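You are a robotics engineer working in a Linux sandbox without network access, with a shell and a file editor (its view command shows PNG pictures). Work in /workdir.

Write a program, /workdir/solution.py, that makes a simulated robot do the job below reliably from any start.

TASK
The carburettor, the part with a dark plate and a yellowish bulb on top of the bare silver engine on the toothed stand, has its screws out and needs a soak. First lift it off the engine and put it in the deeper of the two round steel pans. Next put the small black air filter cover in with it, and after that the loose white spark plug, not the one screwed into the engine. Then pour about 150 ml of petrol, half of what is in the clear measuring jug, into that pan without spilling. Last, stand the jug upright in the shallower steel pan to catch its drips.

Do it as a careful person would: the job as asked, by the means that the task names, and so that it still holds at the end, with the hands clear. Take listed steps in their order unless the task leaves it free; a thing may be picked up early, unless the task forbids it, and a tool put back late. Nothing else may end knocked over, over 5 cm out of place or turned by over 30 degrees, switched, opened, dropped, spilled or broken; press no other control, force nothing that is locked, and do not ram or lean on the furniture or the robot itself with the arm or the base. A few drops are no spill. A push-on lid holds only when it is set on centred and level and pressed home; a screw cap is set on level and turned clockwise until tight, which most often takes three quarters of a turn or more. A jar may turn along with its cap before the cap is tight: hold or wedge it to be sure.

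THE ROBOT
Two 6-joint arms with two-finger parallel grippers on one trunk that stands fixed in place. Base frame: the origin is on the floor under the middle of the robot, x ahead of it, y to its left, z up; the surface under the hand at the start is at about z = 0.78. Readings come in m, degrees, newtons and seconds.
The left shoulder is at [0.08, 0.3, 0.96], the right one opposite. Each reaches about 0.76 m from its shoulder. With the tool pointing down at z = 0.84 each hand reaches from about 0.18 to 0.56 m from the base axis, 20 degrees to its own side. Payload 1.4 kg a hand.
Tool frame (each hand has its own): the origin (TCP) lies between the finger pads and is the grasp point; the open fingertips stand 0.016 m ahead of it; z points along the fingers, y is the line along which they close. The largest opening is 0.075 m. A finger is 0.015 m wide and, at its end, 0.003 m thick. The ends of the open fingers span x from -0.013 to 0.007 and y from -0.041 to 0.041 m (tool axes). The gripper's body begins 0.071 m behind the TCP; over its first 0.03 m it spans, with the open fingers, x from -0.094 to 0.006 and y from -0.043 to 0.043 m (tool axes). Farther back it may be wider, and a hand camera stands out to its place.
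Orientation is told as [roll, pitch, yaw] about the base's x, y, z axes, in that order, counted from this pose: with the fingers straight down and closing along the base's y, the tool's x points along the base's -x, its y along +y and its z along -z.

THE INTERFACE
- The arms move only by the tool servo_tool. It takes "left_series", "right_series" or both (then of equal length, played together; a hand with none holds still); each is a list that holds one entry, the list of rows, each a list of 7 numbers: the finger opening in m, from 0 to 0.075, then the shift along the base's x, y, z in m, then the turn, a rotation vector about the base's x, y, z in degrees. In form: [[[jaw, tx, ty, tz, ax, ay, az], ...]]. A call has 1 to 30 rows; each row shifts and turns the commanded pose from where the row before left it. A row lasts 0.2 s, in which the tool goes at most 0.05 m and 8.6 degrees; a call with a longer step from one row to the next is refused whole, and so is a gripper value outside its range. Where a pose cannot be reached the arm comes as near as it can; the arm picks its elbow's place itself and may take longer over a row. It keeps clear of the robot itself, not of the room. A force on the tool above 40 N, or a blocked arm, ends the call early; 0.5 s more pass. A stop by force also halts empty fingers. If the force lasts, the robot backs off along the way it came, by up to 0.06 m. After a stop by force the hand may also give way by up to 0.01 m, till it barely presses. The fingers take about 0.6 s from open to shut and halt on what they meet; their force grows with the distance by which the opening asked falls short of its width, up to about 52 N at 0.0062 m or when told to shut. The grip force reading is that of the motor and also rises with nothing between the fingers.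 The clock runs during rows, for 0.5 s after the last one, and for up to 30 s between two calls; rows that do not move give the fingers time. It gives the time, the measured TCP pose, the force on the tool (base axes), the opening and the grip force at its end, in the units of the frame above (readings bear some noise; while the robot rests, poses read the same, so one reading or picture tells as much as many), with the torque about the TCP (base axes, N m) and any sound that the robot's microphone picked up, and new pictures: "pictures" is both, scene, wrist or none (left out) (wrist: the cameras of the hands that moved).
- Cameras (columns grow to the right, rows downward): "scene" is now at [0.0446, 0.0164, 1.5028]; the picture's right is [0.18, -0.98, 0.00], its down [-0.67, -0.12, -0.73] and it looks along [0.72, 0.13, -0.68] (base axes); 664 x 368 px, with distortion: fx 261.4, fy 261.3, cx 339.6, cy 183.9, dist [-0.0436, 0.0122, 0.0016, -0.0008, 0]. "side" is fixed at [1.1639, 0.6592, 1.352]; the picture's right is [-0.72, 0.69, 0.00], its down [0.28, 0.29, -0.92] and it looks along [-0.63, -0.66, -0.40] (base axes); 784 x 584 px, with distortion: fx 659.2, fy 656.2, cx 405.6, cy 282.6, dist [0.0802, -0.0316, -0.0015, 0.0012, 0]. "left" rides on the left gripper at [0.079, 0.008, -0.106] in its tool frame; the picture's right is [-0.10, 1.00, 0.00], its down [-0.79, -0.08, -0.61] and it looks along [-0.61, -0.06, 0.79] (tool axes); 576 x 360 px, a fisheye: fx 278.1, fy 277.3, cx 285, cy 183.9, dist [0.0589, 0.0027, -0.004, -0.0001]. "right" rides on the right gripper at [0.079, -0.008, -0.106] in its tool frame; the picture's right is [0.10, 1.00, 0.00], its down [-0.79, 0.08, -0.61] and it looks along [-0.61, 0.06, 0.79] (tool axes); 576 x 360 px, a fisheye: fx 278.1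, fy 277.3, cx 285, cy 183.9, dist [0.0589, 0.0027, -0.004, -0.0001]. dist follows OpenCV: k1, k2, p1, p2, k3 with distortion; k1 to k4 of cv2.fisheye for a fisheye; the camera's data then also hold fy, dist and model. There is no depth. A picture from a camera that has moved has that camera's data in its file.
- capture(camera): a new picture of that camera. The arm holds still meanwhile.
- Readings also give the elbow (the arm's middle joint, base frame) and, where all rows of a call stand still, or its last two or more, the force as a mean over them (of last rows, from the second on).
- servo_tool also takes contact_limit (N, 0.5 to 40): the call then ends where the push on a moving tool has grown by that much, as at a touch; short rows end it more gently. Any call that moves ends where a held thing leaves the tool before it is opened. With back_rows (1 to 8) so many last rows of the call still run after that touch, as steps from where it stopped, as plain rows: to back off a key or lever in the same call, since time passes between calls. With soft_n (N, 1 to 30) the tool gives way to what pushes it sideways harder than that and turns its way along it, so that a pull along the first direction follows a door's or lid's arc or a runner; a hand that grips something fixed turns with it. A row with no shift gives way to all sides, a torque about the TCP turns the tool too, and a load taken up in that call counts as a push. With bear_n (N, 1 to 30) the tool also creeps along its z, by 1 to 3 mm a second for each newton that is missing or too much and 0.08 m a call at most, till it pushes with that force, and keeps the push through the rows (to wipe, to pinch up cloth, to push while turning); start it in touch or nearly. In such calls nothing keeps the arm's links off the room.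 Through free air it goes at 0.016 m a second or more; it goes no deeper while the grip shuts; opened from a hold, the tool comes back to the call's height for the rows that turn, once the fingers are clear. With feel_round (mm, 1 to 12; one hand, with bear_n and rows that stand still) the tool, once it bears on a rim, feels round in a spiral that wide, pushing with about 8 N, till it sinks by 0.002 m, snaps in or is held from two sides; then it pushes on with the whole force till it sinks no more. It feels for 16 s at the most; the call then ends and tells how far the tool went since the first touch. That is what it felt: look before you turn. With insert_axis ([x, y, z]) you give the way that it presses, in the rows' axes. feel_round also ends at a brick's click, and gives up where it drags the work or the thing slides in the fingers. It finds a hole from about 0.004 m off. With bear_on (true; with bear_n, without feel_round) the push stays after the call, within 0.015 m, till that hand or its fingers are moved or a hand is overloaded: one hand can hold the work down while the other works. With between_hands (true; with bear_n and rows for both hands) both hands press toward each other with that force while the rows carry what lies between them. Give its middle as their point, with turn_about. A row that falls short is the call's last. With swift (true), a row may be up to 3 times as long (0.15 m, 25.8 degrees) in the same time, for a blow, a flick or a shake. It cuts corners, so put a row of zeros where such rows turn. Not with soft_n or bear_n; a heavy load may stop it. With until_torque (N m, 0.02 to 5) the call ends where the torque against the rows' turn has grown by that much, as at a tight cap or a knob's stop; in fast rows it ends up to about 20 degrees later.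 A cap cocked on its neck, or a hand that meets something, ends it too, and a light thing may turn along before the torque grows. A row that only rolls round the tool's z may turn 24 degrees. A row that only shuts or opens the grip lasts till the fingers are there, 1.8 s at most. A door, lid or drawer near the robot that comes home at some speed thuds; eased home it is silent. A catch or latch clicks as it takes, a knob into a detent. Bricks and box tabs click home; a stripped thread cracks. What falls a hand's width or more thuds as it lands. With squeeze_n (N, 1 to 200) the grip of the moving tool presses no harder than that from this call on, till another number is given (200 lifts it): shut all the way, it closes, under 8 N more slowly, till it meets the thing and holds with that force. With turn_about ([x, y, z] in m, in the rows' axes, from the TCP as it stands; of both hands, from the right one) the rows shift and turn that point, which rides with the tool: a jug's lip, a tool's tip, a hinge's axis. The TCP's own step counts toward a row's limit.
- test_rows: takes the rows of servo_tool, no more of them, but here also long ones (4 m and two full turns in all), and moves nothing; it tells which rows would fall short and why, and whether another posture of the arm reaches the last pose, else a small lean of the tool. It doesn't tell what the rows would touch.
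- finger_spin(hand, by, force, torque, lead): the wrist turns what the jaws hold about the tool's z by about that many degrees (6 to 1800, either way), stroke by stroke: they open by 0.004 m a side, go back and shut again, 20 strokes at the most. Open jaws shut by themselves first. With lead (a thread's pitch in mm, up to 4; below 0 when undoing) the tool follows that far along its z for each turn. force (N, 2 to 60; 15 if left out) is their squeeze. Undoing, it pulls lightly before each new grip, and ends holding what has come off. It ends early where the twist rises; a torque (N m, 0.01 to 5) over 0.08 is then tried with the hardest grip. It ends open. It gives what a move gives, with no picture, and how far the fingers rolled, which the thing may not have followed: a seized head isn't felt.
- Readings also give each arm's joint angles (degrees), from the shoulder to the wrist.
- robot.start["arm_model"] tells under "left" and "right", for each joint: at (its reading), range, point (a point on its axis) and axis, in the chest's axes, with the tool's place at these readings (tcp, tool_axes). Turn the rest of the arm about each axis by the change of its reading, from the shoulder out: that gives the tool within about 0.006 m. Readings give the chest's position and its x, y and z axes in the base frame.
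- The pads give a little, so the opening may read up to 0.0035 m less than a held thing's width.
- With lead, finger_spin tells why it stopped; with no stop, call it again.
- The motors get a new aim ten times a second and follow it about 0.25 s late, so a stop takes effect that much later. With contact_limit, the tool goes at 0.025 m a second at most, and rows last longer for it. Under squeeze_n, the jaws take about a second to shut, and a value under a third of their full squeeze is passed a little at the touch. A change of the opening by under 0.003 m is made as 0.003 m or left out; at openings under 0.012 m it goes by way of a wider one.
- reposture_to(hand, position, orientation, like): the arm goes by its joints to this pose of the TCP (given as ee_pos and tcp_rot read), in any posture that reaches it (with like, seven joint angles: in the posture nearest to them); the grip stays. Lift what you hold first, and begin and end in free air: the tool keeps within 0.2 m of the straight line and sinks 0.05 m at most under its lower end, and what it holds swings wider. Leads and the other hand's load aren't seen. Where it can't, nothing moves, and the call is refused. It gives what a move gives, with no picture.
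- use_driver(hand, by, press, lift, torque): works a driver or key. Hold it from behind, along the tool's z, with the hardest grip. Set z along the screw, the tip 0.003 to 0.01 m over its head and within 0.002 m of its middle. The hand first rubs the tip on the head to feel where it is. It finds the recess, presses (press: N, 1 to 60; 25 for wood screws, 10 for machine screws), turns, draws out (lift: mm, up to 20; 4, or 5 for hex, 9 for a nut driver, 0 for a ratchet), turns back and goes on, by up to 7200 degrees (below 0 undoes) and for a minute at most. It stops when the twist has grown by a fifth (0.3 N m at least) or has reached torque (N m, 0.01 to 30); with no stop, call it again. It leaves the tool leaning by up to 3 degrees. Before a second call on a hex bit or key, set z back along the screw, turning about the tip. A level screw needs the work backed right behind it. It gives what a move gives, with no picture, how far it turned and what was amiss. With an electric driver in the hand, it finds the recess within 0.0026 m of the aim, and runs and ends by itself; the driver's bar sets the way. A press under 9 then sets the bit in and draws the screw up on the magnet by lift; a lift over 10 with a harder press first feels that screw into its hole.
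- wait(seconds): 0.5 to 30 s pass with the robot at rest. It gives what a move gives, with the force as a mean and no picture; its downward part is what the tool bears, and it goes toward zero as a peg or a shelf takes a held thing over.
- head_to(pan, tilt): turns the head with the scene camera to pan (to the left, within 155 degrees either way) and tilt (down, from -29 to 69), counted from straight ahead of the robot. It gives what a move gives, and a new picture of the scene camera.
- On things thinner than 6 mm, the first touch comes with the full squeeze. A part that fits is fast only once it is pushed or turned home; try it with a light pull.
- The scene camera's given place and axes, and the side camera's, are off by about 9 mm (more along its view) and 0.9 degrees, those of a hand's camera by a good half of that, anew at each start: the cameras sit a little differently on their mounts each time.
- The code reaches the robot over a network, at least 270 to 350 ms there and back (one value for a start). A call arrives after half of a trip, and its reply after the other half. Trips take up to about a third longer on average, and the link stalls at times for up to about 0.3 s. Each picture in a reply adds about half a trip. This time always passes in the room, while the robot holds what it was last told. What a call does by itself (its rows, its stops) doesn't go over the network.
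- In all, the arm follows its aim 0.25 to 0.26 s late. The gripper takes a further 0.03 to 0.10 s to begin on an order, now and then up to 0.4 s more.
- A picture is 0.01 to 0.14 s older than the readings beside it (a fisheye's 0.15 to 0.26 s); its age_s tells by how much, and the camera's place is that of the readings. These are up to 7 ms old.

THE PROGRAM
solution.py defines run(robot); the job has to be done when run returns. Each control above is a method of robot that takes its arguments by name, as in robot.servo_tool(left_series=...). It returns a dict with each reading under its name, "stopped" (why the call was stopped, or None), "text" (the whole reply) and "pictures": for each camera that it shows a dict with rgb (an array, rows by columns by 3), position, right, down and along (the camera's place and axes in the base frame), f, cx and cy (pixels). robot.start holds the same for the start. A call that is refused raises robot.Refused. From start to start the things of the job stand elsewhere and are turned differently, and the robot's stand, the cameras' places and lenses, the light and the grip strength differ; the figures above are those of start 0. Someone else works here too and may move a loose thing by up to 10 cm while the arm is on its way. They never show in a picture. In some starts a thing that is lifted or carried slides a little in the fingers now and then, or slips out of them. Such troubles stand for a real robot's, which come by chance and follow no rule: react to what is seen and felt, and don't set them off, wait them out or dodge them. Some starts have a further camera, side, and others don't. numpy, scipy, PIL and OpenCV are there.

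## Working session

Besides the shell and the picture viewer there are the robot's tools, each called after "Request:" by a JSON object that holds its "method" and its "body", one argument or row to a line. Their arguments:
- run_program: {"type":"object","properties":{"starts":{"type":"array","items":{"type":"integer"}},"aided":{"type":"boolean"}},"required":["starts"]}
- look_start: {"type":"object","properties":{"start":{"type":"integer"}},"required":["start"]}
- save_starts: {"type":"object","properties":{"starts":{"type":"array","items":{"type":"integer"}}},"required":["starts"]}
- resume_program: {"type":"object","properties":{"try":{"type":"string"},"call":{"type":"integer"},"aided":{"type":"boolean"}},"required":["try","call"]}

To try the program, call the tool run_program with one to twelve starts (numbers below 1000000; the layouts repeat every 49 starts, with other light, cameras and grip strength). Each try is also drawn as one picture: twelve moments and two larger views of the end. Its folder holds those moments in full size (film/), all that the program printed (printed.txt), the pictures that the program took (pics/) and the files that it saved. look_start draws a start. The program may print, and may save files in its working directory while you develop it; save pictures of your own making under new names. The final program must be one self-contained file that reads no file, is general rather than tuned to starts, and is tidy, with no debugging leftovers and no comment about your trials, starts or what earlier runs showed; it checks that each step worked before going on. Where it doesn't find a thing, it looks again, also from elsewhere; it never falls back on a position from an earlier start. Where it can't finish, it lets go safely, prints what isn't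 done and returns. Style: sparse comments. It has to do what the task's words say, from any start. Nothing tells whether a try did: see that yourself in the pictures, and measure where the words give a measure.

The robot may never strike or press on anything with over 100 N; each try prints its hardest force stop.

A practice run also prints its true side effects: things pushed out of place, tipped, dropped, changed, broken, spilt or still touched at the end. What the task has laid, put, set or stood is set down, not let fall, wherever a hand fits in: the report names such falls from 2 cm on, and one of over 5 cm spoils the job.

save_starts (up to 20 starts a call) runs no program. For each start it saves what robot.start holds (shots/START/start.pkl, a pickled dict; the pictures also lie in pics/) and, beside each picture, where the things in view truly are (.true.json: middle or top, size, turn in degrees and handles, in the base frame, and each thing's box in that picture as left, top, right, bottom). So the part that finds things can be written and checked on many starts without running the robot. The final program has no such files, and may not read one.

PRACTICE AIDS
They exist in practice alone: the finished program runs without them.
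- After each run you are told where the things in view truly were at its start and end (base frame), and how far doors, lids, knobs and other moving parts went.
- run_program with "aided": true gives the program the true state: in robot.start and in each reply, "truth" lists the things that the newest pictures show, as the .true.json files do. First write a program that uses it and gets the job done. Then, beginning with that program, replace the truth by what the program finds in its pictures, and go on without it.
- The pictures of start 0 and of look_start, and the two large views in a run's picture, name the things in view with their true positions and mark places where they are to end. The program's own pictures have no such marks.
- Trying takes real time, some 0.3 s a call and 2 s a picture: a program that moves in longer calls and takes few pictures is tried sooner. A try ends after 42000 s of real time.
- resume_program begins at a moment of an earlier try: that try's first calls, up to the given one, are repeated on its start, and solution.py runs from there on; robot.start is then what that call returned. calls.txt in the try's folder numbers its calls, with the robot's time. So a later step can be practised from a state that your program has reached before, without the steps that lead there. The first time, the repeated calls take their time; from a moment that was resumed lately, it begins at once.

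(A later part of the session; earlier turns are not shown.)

```bash
cd /workdir && ls -la && wc -l src/* exp/* tools/* && ls runs 2>/dev/null
```

```text
total 3964
drwxr-xr-x 10 agent agent    4096 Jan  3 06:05 .
drwxr-xr-x 22 root  root     4096 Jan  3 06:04 ..
drwxr-xr-x  2 agent agent    4096 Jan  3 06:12 exp
-rw-r--r--  1 agent agent 3208247 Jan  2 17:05 map.pkl
-rw-r--r--  1 agent agent      22 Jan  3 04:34 mode.txt
drwxr-xr-x  2 agent agent    4096 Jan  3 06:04 pics
-rw-r--r--  1 agent agent  737782 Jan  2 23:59 prep.pkl
drwxr-xr-x 25 agent agent    4096 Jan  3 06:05 runs
drwxr-xr-x 41 agent agent    4096 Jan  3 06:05 shots
-rw-r--r--  1 agent agent   51229 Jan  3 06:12 solution.py
drwxr-xr-x  2 agent agent    4096 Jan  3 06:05 src
drwxr-xr-x  3 agent agent    4096 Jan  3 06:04 start0
drwxr-xr-x  2 agent agent    4096 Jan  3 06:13 tools
drwxr-xr-x  2 agent agent    4096 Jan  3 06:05 v
   230 src/a_geom.py
   260 src/b_calib.py
   120 src/c_arm.py
   163 src/d_plan.py
    54 exp/base.py
    55 exp/common.py
    41 exp/e1.py
    23 exp/e2.py
    40 exp/e3.py
    33 exp/e4.py
   129 exp/e5.py
   172 exp/e6.py
    18 exp/e7.py
   175 exp/e8.py
    24 exp/wrap.py
     8 tools/build.py
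    53 tools/dev.py
    29 tools/f1.py
    27 tools/f2.py
    14 tools/fake.py
    40 tools/fitmodel.py
    16 tools/g1.py
     9 tools/g2.py
     9 tools/h1.py
    10 tools/hd.py
    13 tools/hv.py
    11 tools/inh.py
    17 tools/lay.py
     6 tools/logio.py
    11 tools/ls.py
     2 tools/mkexp.sh
    46 tools/mkmap.py
    19 tools/mont.py
    13 tools/p1.py
    18 tools/p2.py
    22 tools/p3.py
    20 tools/p4.py
    15 tools/p5.py
    13 tools/p6.py
     8 tools/prep.py
    11 tools/s1.py
    21 tools/s2.py
    14 tools/s3.py
    24 tools/s4.py
    27 tools/s5.py
    20 tools/s6.py
    39 tools/shapes.py
    20 tools/tball.py
    26 tools/tcal.py
    17 tools/tik.py
    21 tools/tips.py
    14 tools/tips2.py
    19 tools/tops.py
    14 tools/wet.py
    39 tools/wristcal.py
  2312 total
003_start0
004_start0
004_start27
005_start0
006_start1
006_start30
006_start9
007_start30
008_start30
009_start9
010_start1
010_start2
010_start3
011_start2
012_start2
013_start3
013_start4
013_start5
013_start6
013_start7
013_start8
014_start2
015_start2
```

```bash
cd /workdir && cat src/a_geom.py src/b_calib.py
```

```text
import math
import time

import cv2
import numpy as np
from scipy import ndimage, optimize
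from scipy.sparse import csgraph
from scipy.spatial.transform import Rotation

UP = np.array([0.0, 0.0, 1.0])
DOWN_POSE = np.diag([-1.0, 1.0, -1.0])


def unit(v):
    v = np.asarray(v, float)
    return v / max(np.linalg.norm(v), 1e-12)


def rot(vec):
    return cv2.Rodrigues(np.asarray(vec, float).reshape(3, 1))[0]


def rotvec(R):
    return Rotation.from_matrix(R).as_rotvec()


def rot_z(deg):
    return rot(UP * math.radians(deg))


def heading(deg):
    return np.array([math.cos(math.radians(deg)), math.sin(math.radians(deg)), 0.0])


def bearing(v):
    return math.degrees(math.atan2(v[1], v[0]))


def wrap(deg, period=360.0):
    return (deg + period / 2) % period - period / 2


def pose(R=np.eye(3), p=(0, 0, 0)):
    T = np.eye(4)
    T[:3, :3], T[:3, 3] = R, p
    return T


def inv(T):
    return pose(T[:3, :3].T, -T[:3, :3].T @ T[:3, 3])


def apply(T, pts):
    return np.asarray(pts, float) @ T[:3, :3].T + T[:3, 3]


def shifted(T, d):
    return pose(T[:3, :3], T[:3, 3] + d)


def blend(A, B, s):
    return pose(rot(s * rotvec(B[:3, :3] @ A[:3, :3].T)) @ A[:3, :3], A[:3, 3] + s * (B[:3, 3] - A[:3, 3]))


def gap(A, B):
    """Distance (m) and angle (degrees) between two poses."""
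    return (float(np.linalg.norm(A[:3, 3] - B[:3, 3])),
            math.degrees(np.linalg.norm(rotvec(B[:3, :3] @ A[:3, :3].T))))


def line(A, B, step=0.012, turn=3.0):
    far, angle = gap(A, B)
    n = max(1, math.ceil(max(far / step, angle / turn)))
    return np.array([blend(A, B, (i + 1) / n) for i in range(n)])


def tool_axes(azimuth, lean=0.0, roll=0.0):
    """Fingers lean from straight down towards the azimuth, then roll about themselves."""
    return rot_z(azimuth) @ rot([0, -math.radians(lean), 0]) @ DOWN_POSE @ rot_z(roll)


def turns(axis, angles):
    """Rotations about one axis by an array of angles."""
    x, y, z = axis
    K = np.array([[0, -z, y], [z, 0, -x], [-y, x, 0]])
    angles = np.asarray(angles)[..., None, None]
    return np.eye(3) + np.sin(angles) * K + (1 - np.cos(angles)) * (K @ K)


def angle_about(axis, a, b):
    return np.arctan2(np.cross(a, b) @ axis, b @ a - (a @ axis) * (b @ axis))


class Kinematics:
    """One arm's chain, from the model that the robot reports. Takes single values or arrays of them."""

    JOINTS = [0, 1, 3, 4, 5, 6]

    def __init__(self, model, chest):
        j = self.JOINTS
        self.at = np.radians(model["at"])[j]
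        self.low, self.high = np.radians(model["range"])[j].T
        self.points = apply(chest, np.array(model["point"])[j])
        self.axes = np.array([unit(a) for a in np.array(model["axis"])[j] @ chest[:3, :3].T])
        axes = Rotation.from_matrix(np.array(model["tool_axes"]).T).as_matrix()
        self.home = chest @ pose(axes, model["tcp"])
        wrist = self.points[4] + self.axes[4] * ((self.points[5] - self.points[4]) @ self.axes[4])
        self.points[4] = wrist
        self.wrist = apply(inv(self.home), wrist)
        self.out = np.cross(self.axes[1], UP)
        links = np.diff(self.points[1:5], axis=0)
        self.lengths = np.hypot(links @ self.out, links[:, 2])
        self.slopes = np.arctan2(links @ self.out, links[:, 2])

    def frames(self, q):
        """The tool's pose, and each joint's place and the turn of the link after it."""
        q = np.asarray(q, float)
        R, t = np.eye(3), np.zeros(q.shape[:-1] + (3,))
        points, links = [], []
        for i in range(6):
            points.append(R @ self.points[i] + t)
            R = R @ turns(self.axes[i], q[..., i] - self.at[i])
            links.append(R)
            t = points[i] - R @ self.points[i]
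        T = np.zeros(q.shape[:-1] + (4, 4))
        T[..., :3, :3], T[..., :3, 3], T[..., 3, 3] = R @ self.home[:3, :3], R @ self.home[:3, 3] + t, 1
        return T, points, links

    def forward(self, q):
        return self.frames(q)[0]

    def solve(self, T):
        """Joint angles with the elbow up; NaN where the arm is too short."""
        R = T[..., :3, :3]
        wrist = R @ self.wrist + T[..., :3, 3] - self.points[0]
        swing = angle_about(self.axes[0], self.out, wrist)
        back = turns(self.axes[0], -swing)
        wrist = (back @ wrist[..., None])[..., 0] + self.points[0] - self.points[1]
        R = back @ R
        hand = np.arctan2(R[..., 2] @ self.out, R[..., 2, 2]) % (2 * np.pi)
        a, b, c = self.lengths
        r, z = wrist @ self.out - c * np.sin(hand), wrist[..., 2] - c * np.cos(hand)
        with np.errstate(invalid="ignore"):
            bend = np.arccos((r * r + z * z - a * a - b * b) / (2 * a * b))
        upper = np.arctan2(r, z) - np.arctan2(b * np.sin(bend), a + b * np.cos(bend))
        pitch = np.stack([upper, upper + bend, hand], -1) - self.slopes % (2 * np.pi)
        pitch[..., 0] = (pitch[..., 0] + np.pi) % (2 * np.pi) - np.pi
        R = turns(self.axes[1], -pitch[..., 2]) @ R
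        yaw = angle_about(self.axes[4], self.home[:3, 2], R[..., 2])
        roll = angle_about(self.axes[5], self.home[:3, 0], (turns(self.axes[4], -yaw) @ R)[..., 0])
        return self.at + np.stack([swing, pitch[..., 0], pitch[..., 1] - pitch[..., 0],
                                   pitch[..., 2] - pitch[..., 1], yaw, roll], -1)

    def room(self, q):
        """Degrees left to the nearest joint limit, the stretched elbow counting as one."""
        bend = q[..., 2] - self.at[2] + self.slopes[1] - self.slopes[0]
        left = np.minimum(np.minimum(q - self.low, self.high - q).min(-1), bend - math.radians(14))
        return np.degrees(np.nan_to_num(left, nan=-1.0))


class View:
    """A picture with its camera; pose maps camera axes (right, down, along) to the base frame."""

    def __init__(self, picture):
        self.rgb = np.asarray(picture["rgb"], np.uint8)
        self.h, self.w = self.rgb.shape[:2]
        axes = np.array([picture["right"], picture["down"], picture["along"]]).T
        self.pose = pose(Rotation.from_matrix(axes).as_matrix(), picture["position"])
        self.told = self.pose.copy()
        self.f = np.array([picture["f"], picture.get("fy", picture["f"])])
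        self.c = np.array([picture["cx"], picture["cy"]])
        self.dist = np.r_[np.asarray(picture.get("dist", []), float), np.zeros(5)][:5]
        self.fisheye = picture.get("model") == "fisheye"

    @property
    def eye(self):
        return self.pose[:3, 3]

    def _bend(self, x, y):
        k1, k2, p1, p2, k3 = self.dist
        r2 = np.minimum(x * x + y * y, 4.0)
        g = 1 + r2 * (k1 + r2 * (k2 + r2 * k3))
        return x * g + 2 * p1 * x * y + p2 * (r2 + 2 * x * x), y * g + p1 * (r2 + 2 * y * y) + 2 * p2 * x * y

    def _swell(self, a):
        k, a2 = self.dist, a * a
        return 1 + a2 * (k[0] + a2 * (k[1] + a2 * (k[2] + a2 * k[3])))

    def pixels(self, local):
        x, y, z = local[..., 0], local[..., 1], local[..., 2]
        if self.fisheye:
            r = np.maximum(np.hypot(x, y), 1e-9)
            a = np.minimum(np.arctan2(r, z), 1.6)
            s = a * self._swell(a) / r
            x, y = x * s, y * s
        else:
            z = np.maximum(z, 1e-4)
            x, y = self._bend(x / z, y / z)
        return np.stack([x, y], -1) * self.f + self.c

    def project(self, pts, T=None):
        T = self.pose if T is None else T
        return self.pixels((np.asarray(pts, float) - T[:3, 3]) @ T[:3, :3])

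    def local_rays(self, px):
        d = (np.asarray(px, float) - self.c) / self.f
        u, v = d[..., 0], d[..., 1]
        if self.fisheye:
            r = np.maximum(np.hypot(u, v), 1e-9)
            a = r
            for _ in range(8):
                a = r / self._swell(a)
            return np.stack([u * np.sin(a) / r, v * np.sin(a) / r, np.cos(a)], -1)
        x, y = u, v
        for _ in range(10):
            bx, by = self._bend(x, y)
            x, y = x + u - bx, y + v - by
        rays = np.stack([x, y, np.ones_like(x)], -1)
        return rays / np.linalg.norm(rays, axis=-1, keepdims=True)

    def rays(self, px):
        return self.local_rays(px) @ self.pose[:3, :3].T

    def at_height(self, px, z):
        d = self.rays(px)
        return self.eye + d * ((z - self.eye[2]) / np.minimum(d[..., 2], -1e-3))[..., None]

    def inside(self, px, margin=2):
        return ((px[..., 0] > margin) & (px[..., 0] < self.w - 1 - margin)
                & (px[..., 1] > margin) & (px[..., 1] < self.h - 1 - margin))
from a_geom import *
BENCH = 0.78
JAW = 0.075
SIDES = ("left", "right")
TIP_APEX = np.array([[0.0062, -0.0390, 0.016], [0.0062, 0.0390, 0.016]])


def twist(x):
    return pose(rot(x[:3]), x[3:6])


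def sample(image, px, mode=cv2.INTER_LINEAR):
    px = np.asarray(px, np.float32)
    flat = px if px.ndim == 3 else px.reshape(1, -1, 2)
    out = cv2.remap(image, flat[..., 0], flat[..., 1], mode, borderMode=cv2.BORDER_REPLICATE)
    return out.reshape(px.shape[:-1] + image.shape[2:])


def texture(image, valid, fine=1.0, coarse=5.0):
    """Band-passed brightness and warmth, of equal contrast in light and shade."""
    log = np.log(image.astype(np.float32) + 12)
    w = valid.astype(np.float32)
    both = np.dstack([log.mean(2), 1.5 * (log[..., 0] - log[..., 2])]) * w[..., None]

    def blur(s):
        return cv2.GaussianBlur(both, (0, 0), s) / np.maximum(cv2.GaussianBlur(w, (0, 0), s), 1e-3)[..., None]

    band = (blur(fine) - blur(coarse)) * w[..., None]
    return band / (np.sqrt(cv2.GaussianBlur((band ** 2).sum(2), (0, 0), coarse)) + 0.01)[..., None]


def peak_offset(a, b, c):
    return (a - c) / min(2 * (a + c - 2 * b), -1e-9)


def finger_outline(opening):
    """Points of the two fingers and of the gripper's body, in tool axes."""
    parts = []
    for s in (-1, 1):
        y = opening / 2
        parts.append([[x, s * (y + dy), z] for x, dy, z in (
            (0.007, 0, 0.016), (-0.002, 0, 0.016), (0.007, 0.003, 0.016), (-0.013, 0, 0.0), (0.007, 0.008, -0.012),
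            (-0.050, 0, -0.055), (0.007, 0, -0.062), (0.007, 0.024, -0.043), (0.007, 0.027, -0.068),
            (-0.050, 0.027, -0.068), (0.007, 0.0, -0.080))])
    parts.append([[x, y, z] for x in (-0.094, 0.007) for y in (-0.043, 0, 0.043) for z in (-0.062, -0.10)])
    return [np.array(p) for p in parts]


class Shot(View):
    """A hand camera's picture with the readings it was taken at."""

    def __init__(self, picture, side, q, read, opening):
        super().__init__(picture)
        self.side, self.q, self.read, self.opening = side, q, read, opening
        self.own = np.zeros(6)
        self.links = None
        self.hidden = []
        self.tool = read

    def clear(self, grow=4):
        """Mask of the pixels that the gripper, and what it holds, leave free."""
        mask = np.ones((self.h, self.w), np.uint8)
        for part in finger_outline(self.opening) + self.hidden:
            a, b = np.triu_indices(len(part), 1)
            px = self.project(apply(self.tool, np.vstack([part, (part[a] + part[b]) / 2])))
            cv2.fillConvexPoly(mask, cv2.convexHull(np.round(px).astype(np.int32)), 0)
        cols, rows = np.meshgrid(np.arange(self.w), np.arange(self.h))
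        mask[np.hypot(cols - self.c[0], rows - self.c[1]) > 1.14 * self.f[0]] = 0
        return cv2.erode(mask, np.ones((2 * grow + 1,) * 2, np.uint8))


class Calibration:
    """Finds where the cameras and fingers truly are, by matching the bench's grain between the cameras."""

    HEAD_SIGMA = np.r_[np.radians([0.5] * 3), 0.006, 0.006, 0.010]
    # joint zeros, arm foot, camera mount, give of the joints under load
    ARM_SIGMA = np.r_[np.radians([0.3, 0.4, 0.4, 3.0, 2.5, 2.0]), 0.03, 0.03, 0.03,
                      np.radians([0.7] * 3), 0.004, 0.004, 0.005, np.radians([0.4, 0.3, 0.4])]
    OWN_SIGMA = np.r_[np.radians([0.2] * 3), [0.0007] * 3]

    def __init__(self, chains, overview):
        self.chains, self.overview = chains, overview
        self.head = np.zeros(6)
        self.arm = {s: np.zeros(len(self.ARM_SIGMA)) for s in SIDES}
        self.shots = {s: [] for s in SIDES}
        self.mount, self.tips, self.maps = {}, {}, {}

    def slip(self, side, q, x):
        """How far each joint truly stands from its reading."""
        chain = self.chains[side]
        T, points, links = chain.frames(q)
        out = links[0] @ chain.out
        slip = np.zeros(np.shape(q)) + x[:6]
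        for k, arm in enumerate((0.4, 0.3, 0.2)):
            slip[..., k + 1] += x[15 + k] * ((T[..., :3, 3] - points[k + 1]) * out).sum(-1) / arm
        return slip

    def true_frames(self, side, q, x=None):
        x = self.arm[side] if x is None else x
        T, points, links = self.chains[side].frames(q + self.slip(side, q, x))
        T[..., :3, 3] += x[6:9]
        return T, [p + x[6:9] for p in points], links

    def true_tool(self, side, q, x=None):
        return self.true_frames(side, q, x)[0]

    def tool_at(self, side, q, read):
        return self.true_tool(side, q) @ inv(self.chains[side].forward(q)) @ read

    def joints_for(self, side, T):
        """Joint readings at which the tool truly stands at T."""
        T, x = np.array(T), self.arm[side]
        T[..., :3, 3] -= x[6:9]
        q = self.chains[side].solve(T)
        return q - self.slip(side, q - x[:6], x)

    def place(self, view):
        if isinstance(view, Shot):
            self.mount.setdefault(view.side, inv(view.read) @ view.told)
            view.tool = self.tool_at(view.side, view.q, view.read) @ twist(view.own)
            view.pose = view.tool @ self.mount[view.side] @ twist(self.arm[view.side][9:15])
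        else:
            view.pose = view.told @ twist(self.head)
        return view

    def bench_map(self, cell):
        if cell not in self.maps:
            xs, ys = np.arange(0.15, 1.2, cell), np.arange(-1.0, 1.0, cell)
            grid = np.dstack(np.meshgrid(xs, ys, indexing="ij") + (np.full((len(xs), len(ys)), BENCH),))
            px = self.place(self.overview).project(grid)
            valid = self.overview.inside(px)
            self.maps[cell] = grid, px, valid, texture(sample(self.overview.rgb, px, cv2.INTER_CUBIC), valid)
        return self.maps[cell]

    def link(self, shot, cell, reach, half=12):
        """Pairs spots of the bench in a hand's picture with the head camera's rays to them."""
        grid, head_px, known, chart = self.bench_map(cell)
        self.place(shot)
        i0, j0 = np.maximum((shot.eye[:2] - 0.55 - grid[0, 0, :2]) / cell, 0).astype(int)
        box = np.s_[i0:i0 + int(1.1 / cell), j0:j0 + int(1.1 / cell)]
        grid, head_px, known, chart = grid[box], head_px[box], known[box], chart[box]
        px = shot.project(grid)
        away = np.linalg.norm(grid - shot.eye, axis=-1)
        valid = (shot.inside(px) & (away < min(0.65, 4 * (shot.eye[2] - BENCH)))
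                 & (sample(shot.clear(10), px, cv2.INTER_NEAREST) > 0))
        seen = texture(sample(cv2.GaussianBlur(shot.rgb, (0, 0), 0.7), px), valid)
        whole = cv2.blur((valid & known).astype(np.float32), (2 * half + 1,) * 2) > 0.9
        r = int(reach / cell)
        m = half + r
        here, there = [], []
        for i in range(m, valid.shape[0] - m, half - 2):
            for j in range(m, valid.shape[1] - m, half - 2):
                if not whole[i, j]:
                    continue
                fit = cv2.matchTemplate(chart[i - m:i + m + 1, j - m:j + m + 1],
                                        seen[i - half:i + half + 1, j - half:j + half + 1], cv2.TM_CCORR_NORMED)
                _, best, _, (b, a) = cv2.minMaxLoc(fit)
                if best > 0.5 and 0 < a < 2 * r and 0 < b < 2 * r:
                    here.append(px[i, j])
                    there.append([j + b - r + peak_offset(*fit[a, b - 1:b + 2]),
                                  i + a - r + peak_offset(*fit[a - 1:a + 2, b])])
        shot.links = None
        if len(here) >= 12:
            keep = np.unique(np.linspace(0, len(here) - 1, 160).astype(int))
            where = np.array(there)[keep, ::-1].T
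            there = np.stack([ndimage.map_coordinates(head_px[..., k], where, order=1) for k in (0, 1)], -1)
            shot.links = self.overview.local_rays(there), np.array(here)[keep]

    def misfit(self, shot, camera, head):
        rays, px = shot.links
        rays = rays @ head[:3, :3].T
        spots = head[:3, 3] + rays * ((BENCH - head[2, 3]) / rays[:, 2:])
        return shot.project(spots, camera) - px

    def find_tips(self, side):
        shots = [s for s in self.shots[side] if s.opening > JAW - 0.001]
        grey = np.median([s.rgb.mean(2) for s in shots], 0).astype(np.float32)
        found = []
        for x, y in shots[0].project(TIP_APEX, self.mount[side]).astype(int):
            patch = cv2.resize(grey[y - 30:y + 42, x - 36:x + 36], None, fx=4, fy=4, interpolation=cv2.INTER_CUBIC)
            dark = np.percentile(patch[-40:], 15)
            light = np.median(patch[:120])
            for _ in range(2):
                labels = ndimage.label(ndimage.binary_opening(patch < (dark + light) / 2, np.ones((5, 5))))[0]
                rows, cols = np.nonzero(labels == np.bincount(labels[-8][labels[-8] > 0], minlength=2).argmax())
                if len(rows) < 500 or rows.min() < 24:
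                    return
                top = rows.min()
                col = cols[rows < top + 6].mean()
                light = np.median(patch[top - 22:top - 10, max(int(col) - 16, 0):int(col) + 16])
            found.append([x - 36 + (col + 0.5) / 4 - 0.5, y - 30 + top / 4 - 0.5])
        self.tips[side] = np.array(found)

    def adjust(self, sides, scales, free_head=True):
        shots = {s: [v for v in self.shots[s] if v.links is not None] for s in sides}
        slack = {v: inv(self.chains[s].forward(v.q)) @ v.read for s in sides for v in shots[s]}
        n = len(self.ARM_SIGMA)

        def residuals(z, scale):
            head = self.overview.told @ twist(z[:6] * self.HEAD_SIGMA if free_head else self.head)
            out = [z]
            for k, s in enumerate(sides):
                x = z[6 + k * n:6 + (k + 1) * n] * self.ARM_SIGMA
                mount = self.mount[s] @ twist(x[9:15])
                chain = self.chains[s]
                out.append((self.true_tool(s, chain.at, x) - chain.home)[:3, 3] / 0.002)
                for v in shots[s]:
                    e = self.misfit(v, self.true_tool(s, v.q, x) @ slack[v] @ mount, head)
                    e2 = (e ** 2).sum(1, keepdims=True) / scale ** 2 + 1e-9
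                    out.append((e * np.sqrt(np.log1p(e2) / e2)).ravel() * 0.4 / max(1.0, scale / 2))
                if s in self.tips:
                    out.append((self.shots[s][0].project(TIP_APEX, mount) - self.tips[s]).ravel() / 0.4)
            return np.concatenate(out)

        z = np.concatenate([self.head / self.HEAD_SIGMA] + [self.arm[s] / self.ARM_SIGMA for s in sides])
        for scale in scales:
            z = optimize.least_squares(residuals, z, args=(scale,), method="lm", max_nfev=8 * len(z), ftol=1e-4).x
        if free_head:
            self.head = z[:6] * self.HEAD_SIGMA
            self.maps = {}
        for k, s in enumerate(sides):
            self.arm[s] = z[6 + k * n:6 + (k + 1) * n] * self.ARM_SIGMA

    def refine(self, shot, give=1.0):
        """Adds what the arm's model leaves over for one picture. Gives the number of spots that agree."""
        shot.own = np.zeros(6)
        self.place(shot)
        if shot.links is None:
            return 0
        tool, mount, head = shot.tool, inv(shot.tool) @ shot.pose, self.place(self.overview).pose

        def residuals(z, scale):
            e = self.misfit(shot, tool @ twist(z * self.OWN_SIGMA * give) @ mount, head)
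            e2 = (e ** 2).sum(1, keepdims=True) / scale ** 2 + 1e-9
            return np.r_[z, (e * np.sqrt(np.log1p(e2) / e2)).ravel() * 0.7]

        z = np.zeros(6)
        for scale in (3.0, 1.0):
            z = optimize.least_squares(residuals, z, args=(scale,), method="lm").x
        shot.own = z * self.OWN_SIGMA * give
        good = int((np.linalg.norm(self.misfit(shot, self.place(shot).pose, head), axis=1) < 1.2).sum())
        if good < 15:
            shot.own = np.zeros(6)
            self.place(shot)
        return good

    def solve(self):
        """Fits both arms and the head to the pictures so far. Gives each arm's count of well matched pictures."""
        for side in SIDES:
            for shot in self.shots[side]:
                shot.own = np.zeros(6)
                self.link(shot, 0.004, 0.07, half=10)
            self.find_tips(side)
            self.adjust([side], (25, 10, 4), free_head=False)
        for cell, reach, scales in ((0.003, 0.024, (4, 2)), (0.002, 0.010, (1.5,))):
            for side in SIDES:
                for shot in self.shots[side]:
                    self.link(shot, cell, reach)
            self.adjust(SIDES, scales)
        return {side: sum(self.refine(shot) > 40 for shot in self.shots[side]) for side in SIDES}
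```

```bash
cd /workdir && cat src/c_arm.py src/d_plan.py
```

```text
from b_calib import *


class Trouble(Exception):
    """A step that cannot be finished."""


class Rig:
    """The robot, its newest readings and its calibration."""

    def __init__(self, robot):
        self.robot = robot
        self.now = start = robot.start
        chest = pose(np.array(start["chest axes"]).T, start["chest position"])
        chains = {s: Kinematics(start["arm_model"][s], chest) for s in SIDES}
        self.cal = Calibration(chains, None)
        self.left, self.right = Arm(self, "left"), Arm(self, "right")

    def call(self, name, **args):
        reply = getattr(self.robot, name)(**args)
        if "left_ee_pos" in reply:
            self.now = reply
        return reply

    def head_view(self, pan=None, tilt=None):
        reply = self.call("capture", camera="scene") if pan is None else self.call("head_to", pan=pan, tilt=tilt)
        return self.cal.place(View(reply["pictures"]["scene"]))


class Arm:
    """Moves one hand to true poses. Rows shift the command, so the sag already taken up stays taken up."""

    def __init__(self, rig, side):
        self.rig, self.side, self.cal = rig, side, rig.cal
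        self.chain = rig.cal.chains[side]
        self.jaw = min(self.width, JAW)
        self.held = None

    def reading(self, name):
        return self.rig.now[f"{self.side}_{name}"]

    @property
    def q(self):
        return np.radians(self.reading("joint angles"))[Kinematics.JOINTS]

    @property
    def width(self):
        return self.reading("width")

    @property
    def read(self):
        return pose(Rotation.from_euler("xyz", self.reading("tcp_rot"), degrees=True).as_matrix() @ DOWN_POSE,
                    self.reading("ee_pos"))

    @property
    def tool(self):
        return self.cal.tool_at(self.side, self.q, self.read)

    @property
    def foot(self):
        return self.chain.points[0]

    def rows(self, start, stops, step, turn):
        rows = []
        for stop in stops:
            far, angle = gap(start, stop)
            n = max(1, math.ceil(max(far / step, angle / turn)))
            move = np.r_[stop[:3, 3] - start[:3, 3], np.degrees(rotvec(stop[:3, :3] @ start[:3, :3].T))] / n
            rows += [[self.jaw] + move.tolist()] * n
            start = stop
        return rows

    def send(self, rows, **options):
        """Plays rows. Gives the reason if they were stopped."""
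        for i in range(0, len(rows), 30):
            reply = self.rig.call("servo_tool", **{f"{self.side}_series": [rows[i:i + 30]]}, **options)
            if reply["stopped"]:
                return reply["stopped"]
            if any("out of reach" in key for key in reply):
                return "out of reach"
        return None

    def play(self, path, step=0.035, turn=6.0, **options):
        """Follows a list of joint readings."""
        return self.send(self.rows(self.read, [self.chain.forward(q) for q in path], step, turn), **options)

    def slide(self, T, step=0.012, **options):
        """Goes straight to the true pose T."""
        path = self.cal.joints_for(self.side, line(self.tool, T))
        if np.isnan(path).any():
            return "out of reach"
        return self.play(path, step, **options)

    def nudge(self, T, gain=1.0, **options):
        """Shifts the command by what the tool lacks of the true pose T."""
        here, read = self.tool, self.read
        return self.send(self.rows(read, [blend(here, T, gain) @ inv(here) @ read], 0.01, 3.0), **options)

    def settle(self, T, near=0.001, angle=0.4, tries=8):
        for _ in range(tries):
            far, off = gap(self.tool, T)
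            if far < near and off < angle:
                return True
            if self.nudge(T, 0.9):
                break
        return False

    def grip(self, opening, **options):
        self.jaw = float(np.clip(opening, 0.0, JAW))
        return self.send([[self.jaw] + [0.0] * 6] * 2, **options)

    def shoot(self, locate=True):
        picture = self.rig.call("capture", camera=self.side)["pictures"][self.side]
        shot = self.cal.place(Shot(picture, self.side, self.q, self.read, self.width))
        if self.held is not None:
            shot.hidden = [self.held]
        if locate:
            self.cal.link(shot, 0.002, 0.012)
            self.cal.refine(shot)
        return shot
from c_arm import *


def hand_balls(opening):
    """The gripper and its camera as balls (x, y, z, radius) in tool axes."""
    balls = []
    for s in (-1, 1):
        balls += [(x, s * (opening / 2 + r), z, r) for x, z, r in (
            (0.005, 0.014, 0.002), (-0.001, 0.014, 0.002), (0.004, 0.003, 0.003), (-0.009, 0.002, 0.003),
            (0.002, -0.009, 0.005), (-0.018, -0.012, 0.005), (0.0, -0.023, 0.008), (-0.030, -0.028, 0.007),
            (-0.003, -0.041, 0.012), (-0.025, -0.046, 0.011), (-0.050, -0.048, 0.009), (-0.005, -0.060, 0.015),
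            (-0.035, -0.062, 0.014), (-0.062, -0.063, 0.013), (-0.085, -0.064, 0.012))]
    balls += [(x, y, -0.084, 0.018) for x in (-0.010, -0.044, -0.078) for y in (-0.028, 0.0, 0.028)]
    balls += [(-0.044, 0, z, 0.035) for z in (-0.115, -0.145, -0.175)]
    balls += [(x, 0, -0.114, 0.011) for x in (0.0, 0.02, 0.04, 0.06)] + [(0.085, 0, -0.114, 0.022)]
    return np.array(balls)


def arm_balls(arm, q, opening=None, held=None):
    """Centres and radii of the balls of the hand, a held thing and the arm, for an array of joint readings."""
    T, points, links = arm.cal.true_frames(arm.side, q)
    balls = hand_balls(arm.jaw if opening is None else opening)
    if held is not None:
        balls = np.vstack([balls, np.c_[held, np.zeros(len(held))]])
    centres = balls[:, :3] @ np.swapaxes(T[:, :3, :3], 1, 2) + T[:, None, :3, 3]
    outward = links[3] @ (arm.chain.axes[4] * np.sign(arm.chain.axes[4] @ arm.chain.out))
    elbow, bend, wrist = points[2:5]
    rest = [wrist + 0.06 * outward, bend + 0.02 * outward] + [bend + s * (elbow - bend) for s in np.linspace(0, 1, 6)]
    radii = np.r_[balls[:, 3], 0.043, 0.043, 0.047, 0.04, 0.04, 0.04, 0.045, 0.055]
    return np.concatenate([centres, np.stack(rest, 1)], 1), radii


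def box_distance(p, low, high):
    d = np.maximum(np.asarray(low) - p, p - np.asarray(high))
    return np.linalg.norm(np.maximum(d, 0), axis=-1) + np.minimum(d.max(-1), 0)


def solid_distance(solid, p):
    """Signed distance from points to a box or a rod, or to a prism, a drum or a flared wall along z."""
    kind, a, b = solid[:3]
    if kind == "box":
        return box_distance(p, a, b)
    if kind == "prism":
        run = np.roll(a, -1, 0) - a
        out = np.c_[run[:, 1], -run[:, 0]] / np.linalg.norm(run, axis=1)[:, None]
        side = (p[..., :2] @ out.T - (a * out).sum(1)).max(-1)
        return box_distance(np.stack([side, p[..., 2]], -1), (-1, b[0]), (0, b[1]))
    if kind != "rod":
        p = np.stack([np.hypot(p[..., 0], p[..., 1]), p[..., 2]], -1)
    if kind == "drum":
        return box_distance(p, (-a, b[0]), (a, b[1]))
    p, run = p - a, np.subtract(b, a)
    return np.linalg.norm(p - np.clip(p @ run / (run @ run), 0, 1)[..., None] * run, axis=-1) - solid[3]


class World:
    """What the arms must keep clear of: each entry is a pose and solids in that pose's axes."""

    def __init__(self):
        self.edge = 0.15
        self.things = {
            "bench": (np.eye(4), [("box", (0.15, -2, 0), (3, 2, BENCH))]),
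            "trunk": (np.eye(4), [("box", (-0.2, -0.42, 0.7), (0.152, 0.42, 0.91)), ("drum", 0.04, (0.8, 1.6))])}

    def distance(self, points, skip=()):
        best = np.full(points.shape[:-1], 1.0)
        for name, (T, solids) in self.things.items():
            if name not in skip:
                local = apply(inv(T), points)
                for solid in solids:
                    best = np.minimum(best, solid_distance(solid, local))
        return best

    def relief(self, centre, half, cell):
        """Heights of the things' tops on a square grid."""
        u = np.arange(-half, half + cell / 2, cell)
        points = np.dstack(np.meshgrid(u, u, indexing="ij") + (np.full((len(u),) * 2, 0.12),)) + centre
        for _ in range(40):
            points[..., 2] -= np.maximum(self.distance(points), 0)
        return points[..., 2]

    def clearance(self, arm, q, opening=None, held=None, skip=()):
        """Least gap for each row of joint readings; -1 where they are out of range."""
        q = np.atleast_2d(q)
        ok = arm.chain.room(q) > 0
        gaps = np.full(len(q), -1.0)
        if ok.any():
            centres, radii = arm_balls(arm, q[ok], opening, arm.held if held is None else held)
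            gaps[ok] = (self.distance(centres, skip) - radii).min(1)
        return gaps

    def stopovers(self, arm, ends, count, rng):
        """Random postures on the way between two others."""
        swings = [bearing(T[:3, 3] - arm.foot) for T in arm.chain.forward(ends)]
        share = rng.uniform(-0.15, 1.15, count)
        swing = swings[0] + share * (swings[1] - swings[0]) + rng.normal(0, 6, count)
        far, high = rng.uniform(0.16, 0.55, count), BENCH + 0.06 + 0.38 * rng.random(count) ** 1.7
        q = arm.chain.solve(np.array([pose(tool_axes(s, lean), arm.foot * (1, 1, 0) + heading(s) * r + UP * z)
                                      for s, r, z, lean in zip(swing, far, high, rng.uniform(-10, 55, count))]))
        share = np.clip(share + rng.normal(0, 0.4, count), 0, 1)[:, None]
        q[:, 4:] = (ends[0] + share * (ends[1] - ends[0]))[:, 4:]
        near = ends[rng.integers(2, size=count // 8)] + rng.normal(0, 0.13, (count // 8, 6))
        return np.vstack([q, near])

    def route(self, arm, goal, margin=0.03):
        """Joint readings that lead the arm round the things to the goal, or None. A load is kept low."""
        ends = np.array([np.clip(arm.q, arm.chain.low + 0.01, arm.chain.high - 0.01), goal])
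        weights = np.array([0.4, 0.4, 0.35, 0.22, 0.18, 0.08])
        end_gaps = np.minimum(self.clearance(arm, ends), margin) - 0.002

        def leg(a, b):
            n = max(1, math.ceil(np.linalg.norm((b - a) * weights) / 0.015))
            return a + (b - a) * np.arange(1, n + 1)[:, None] / n

        def free(qs):
            near = np.linalg.norm((qs[:, None] - ends) * weights, axis=-1)
            return self.clearance(arm, qs) >= np.minimum((end_gaps + 0.15 * near).min(1), margin)

        if arm.chain.room(ends[1]) <= 0:
            return None
        if free(leg(*ends)).all():
            return leg(*ends)
        rng = np.random.default_rng(0)
        for count in (1500, 3000):
            nodes = self.stopovers(arm, ends, count, rng)
            nodes = np.vstack([ends, nodes[free(nodes) & (arm.chain.room(nodes) > 4)]])
            span = np.linalg.norm((nodes[:, None] - nodes) * weights, axis=-1)
            x, _, z = arm.chain.forward(nodes)[:, :3, 3].T
            toll = 1 + (arm.held is not None) * (150 * (z - BENCH) ** 2 + 200 * np.maximum(self.edge + 0.03 - x, 0))
            close = span <= np.sort(span, 1)[:, min(20, len(nodes) - 1), None]
            cost = (close | close.T) * (span + 0.01) * (toll + toll[:, None])
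            known = set()
            for _ in range(300):
                before = csgraph.dijkstra(cost, indices=0, return_predecessors=True)[1]
                if before[1] < 0:
                    break
                stops = [1]
                while stops[0]:
                    stops.insert(0, before[stops[0]])
                for a, b in set(zip(stops, stops[1:])) - known:
                    if free(leg(nodes[a], nodes[b])).all():
                        known.add((a, b))
                    else:
                        cost[a, b] = cost[b, a] = 0
                if known.issuperset(zip(stops, stops[1:])):
                    path = []
                    while len(stops) > 1:
                        k = max(k for k in range(1, len(stops)) if (k <= 2 or arm.held is None)
                                and free(leg(*nodes[stops][[0, k]])).all())
                        path += list(leg(*nodes[stops][[0, k]])) + [nodes[stops[k]]]
                        stops = stops[k:]
                    return np.array(path[:-1])
        return None

    def travel(self, arm, T, margin=0.03):
        path = self.route(arm, arm.cal.joints_for(arm.side, T), margin)
        return path is not None and not arm.play(path)


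def aimed(point, far, azimuth, lean, roll=0.0):
    """The tool's pose from which its camera sees the point just past the fingertips."""
    R = tool_axes(azimuth, lean, roll)
    return pose(R, point - R @ (np.array([0.08, 0, -0.106]) + far * np.array([-0.39, 0, 0.92])))
```

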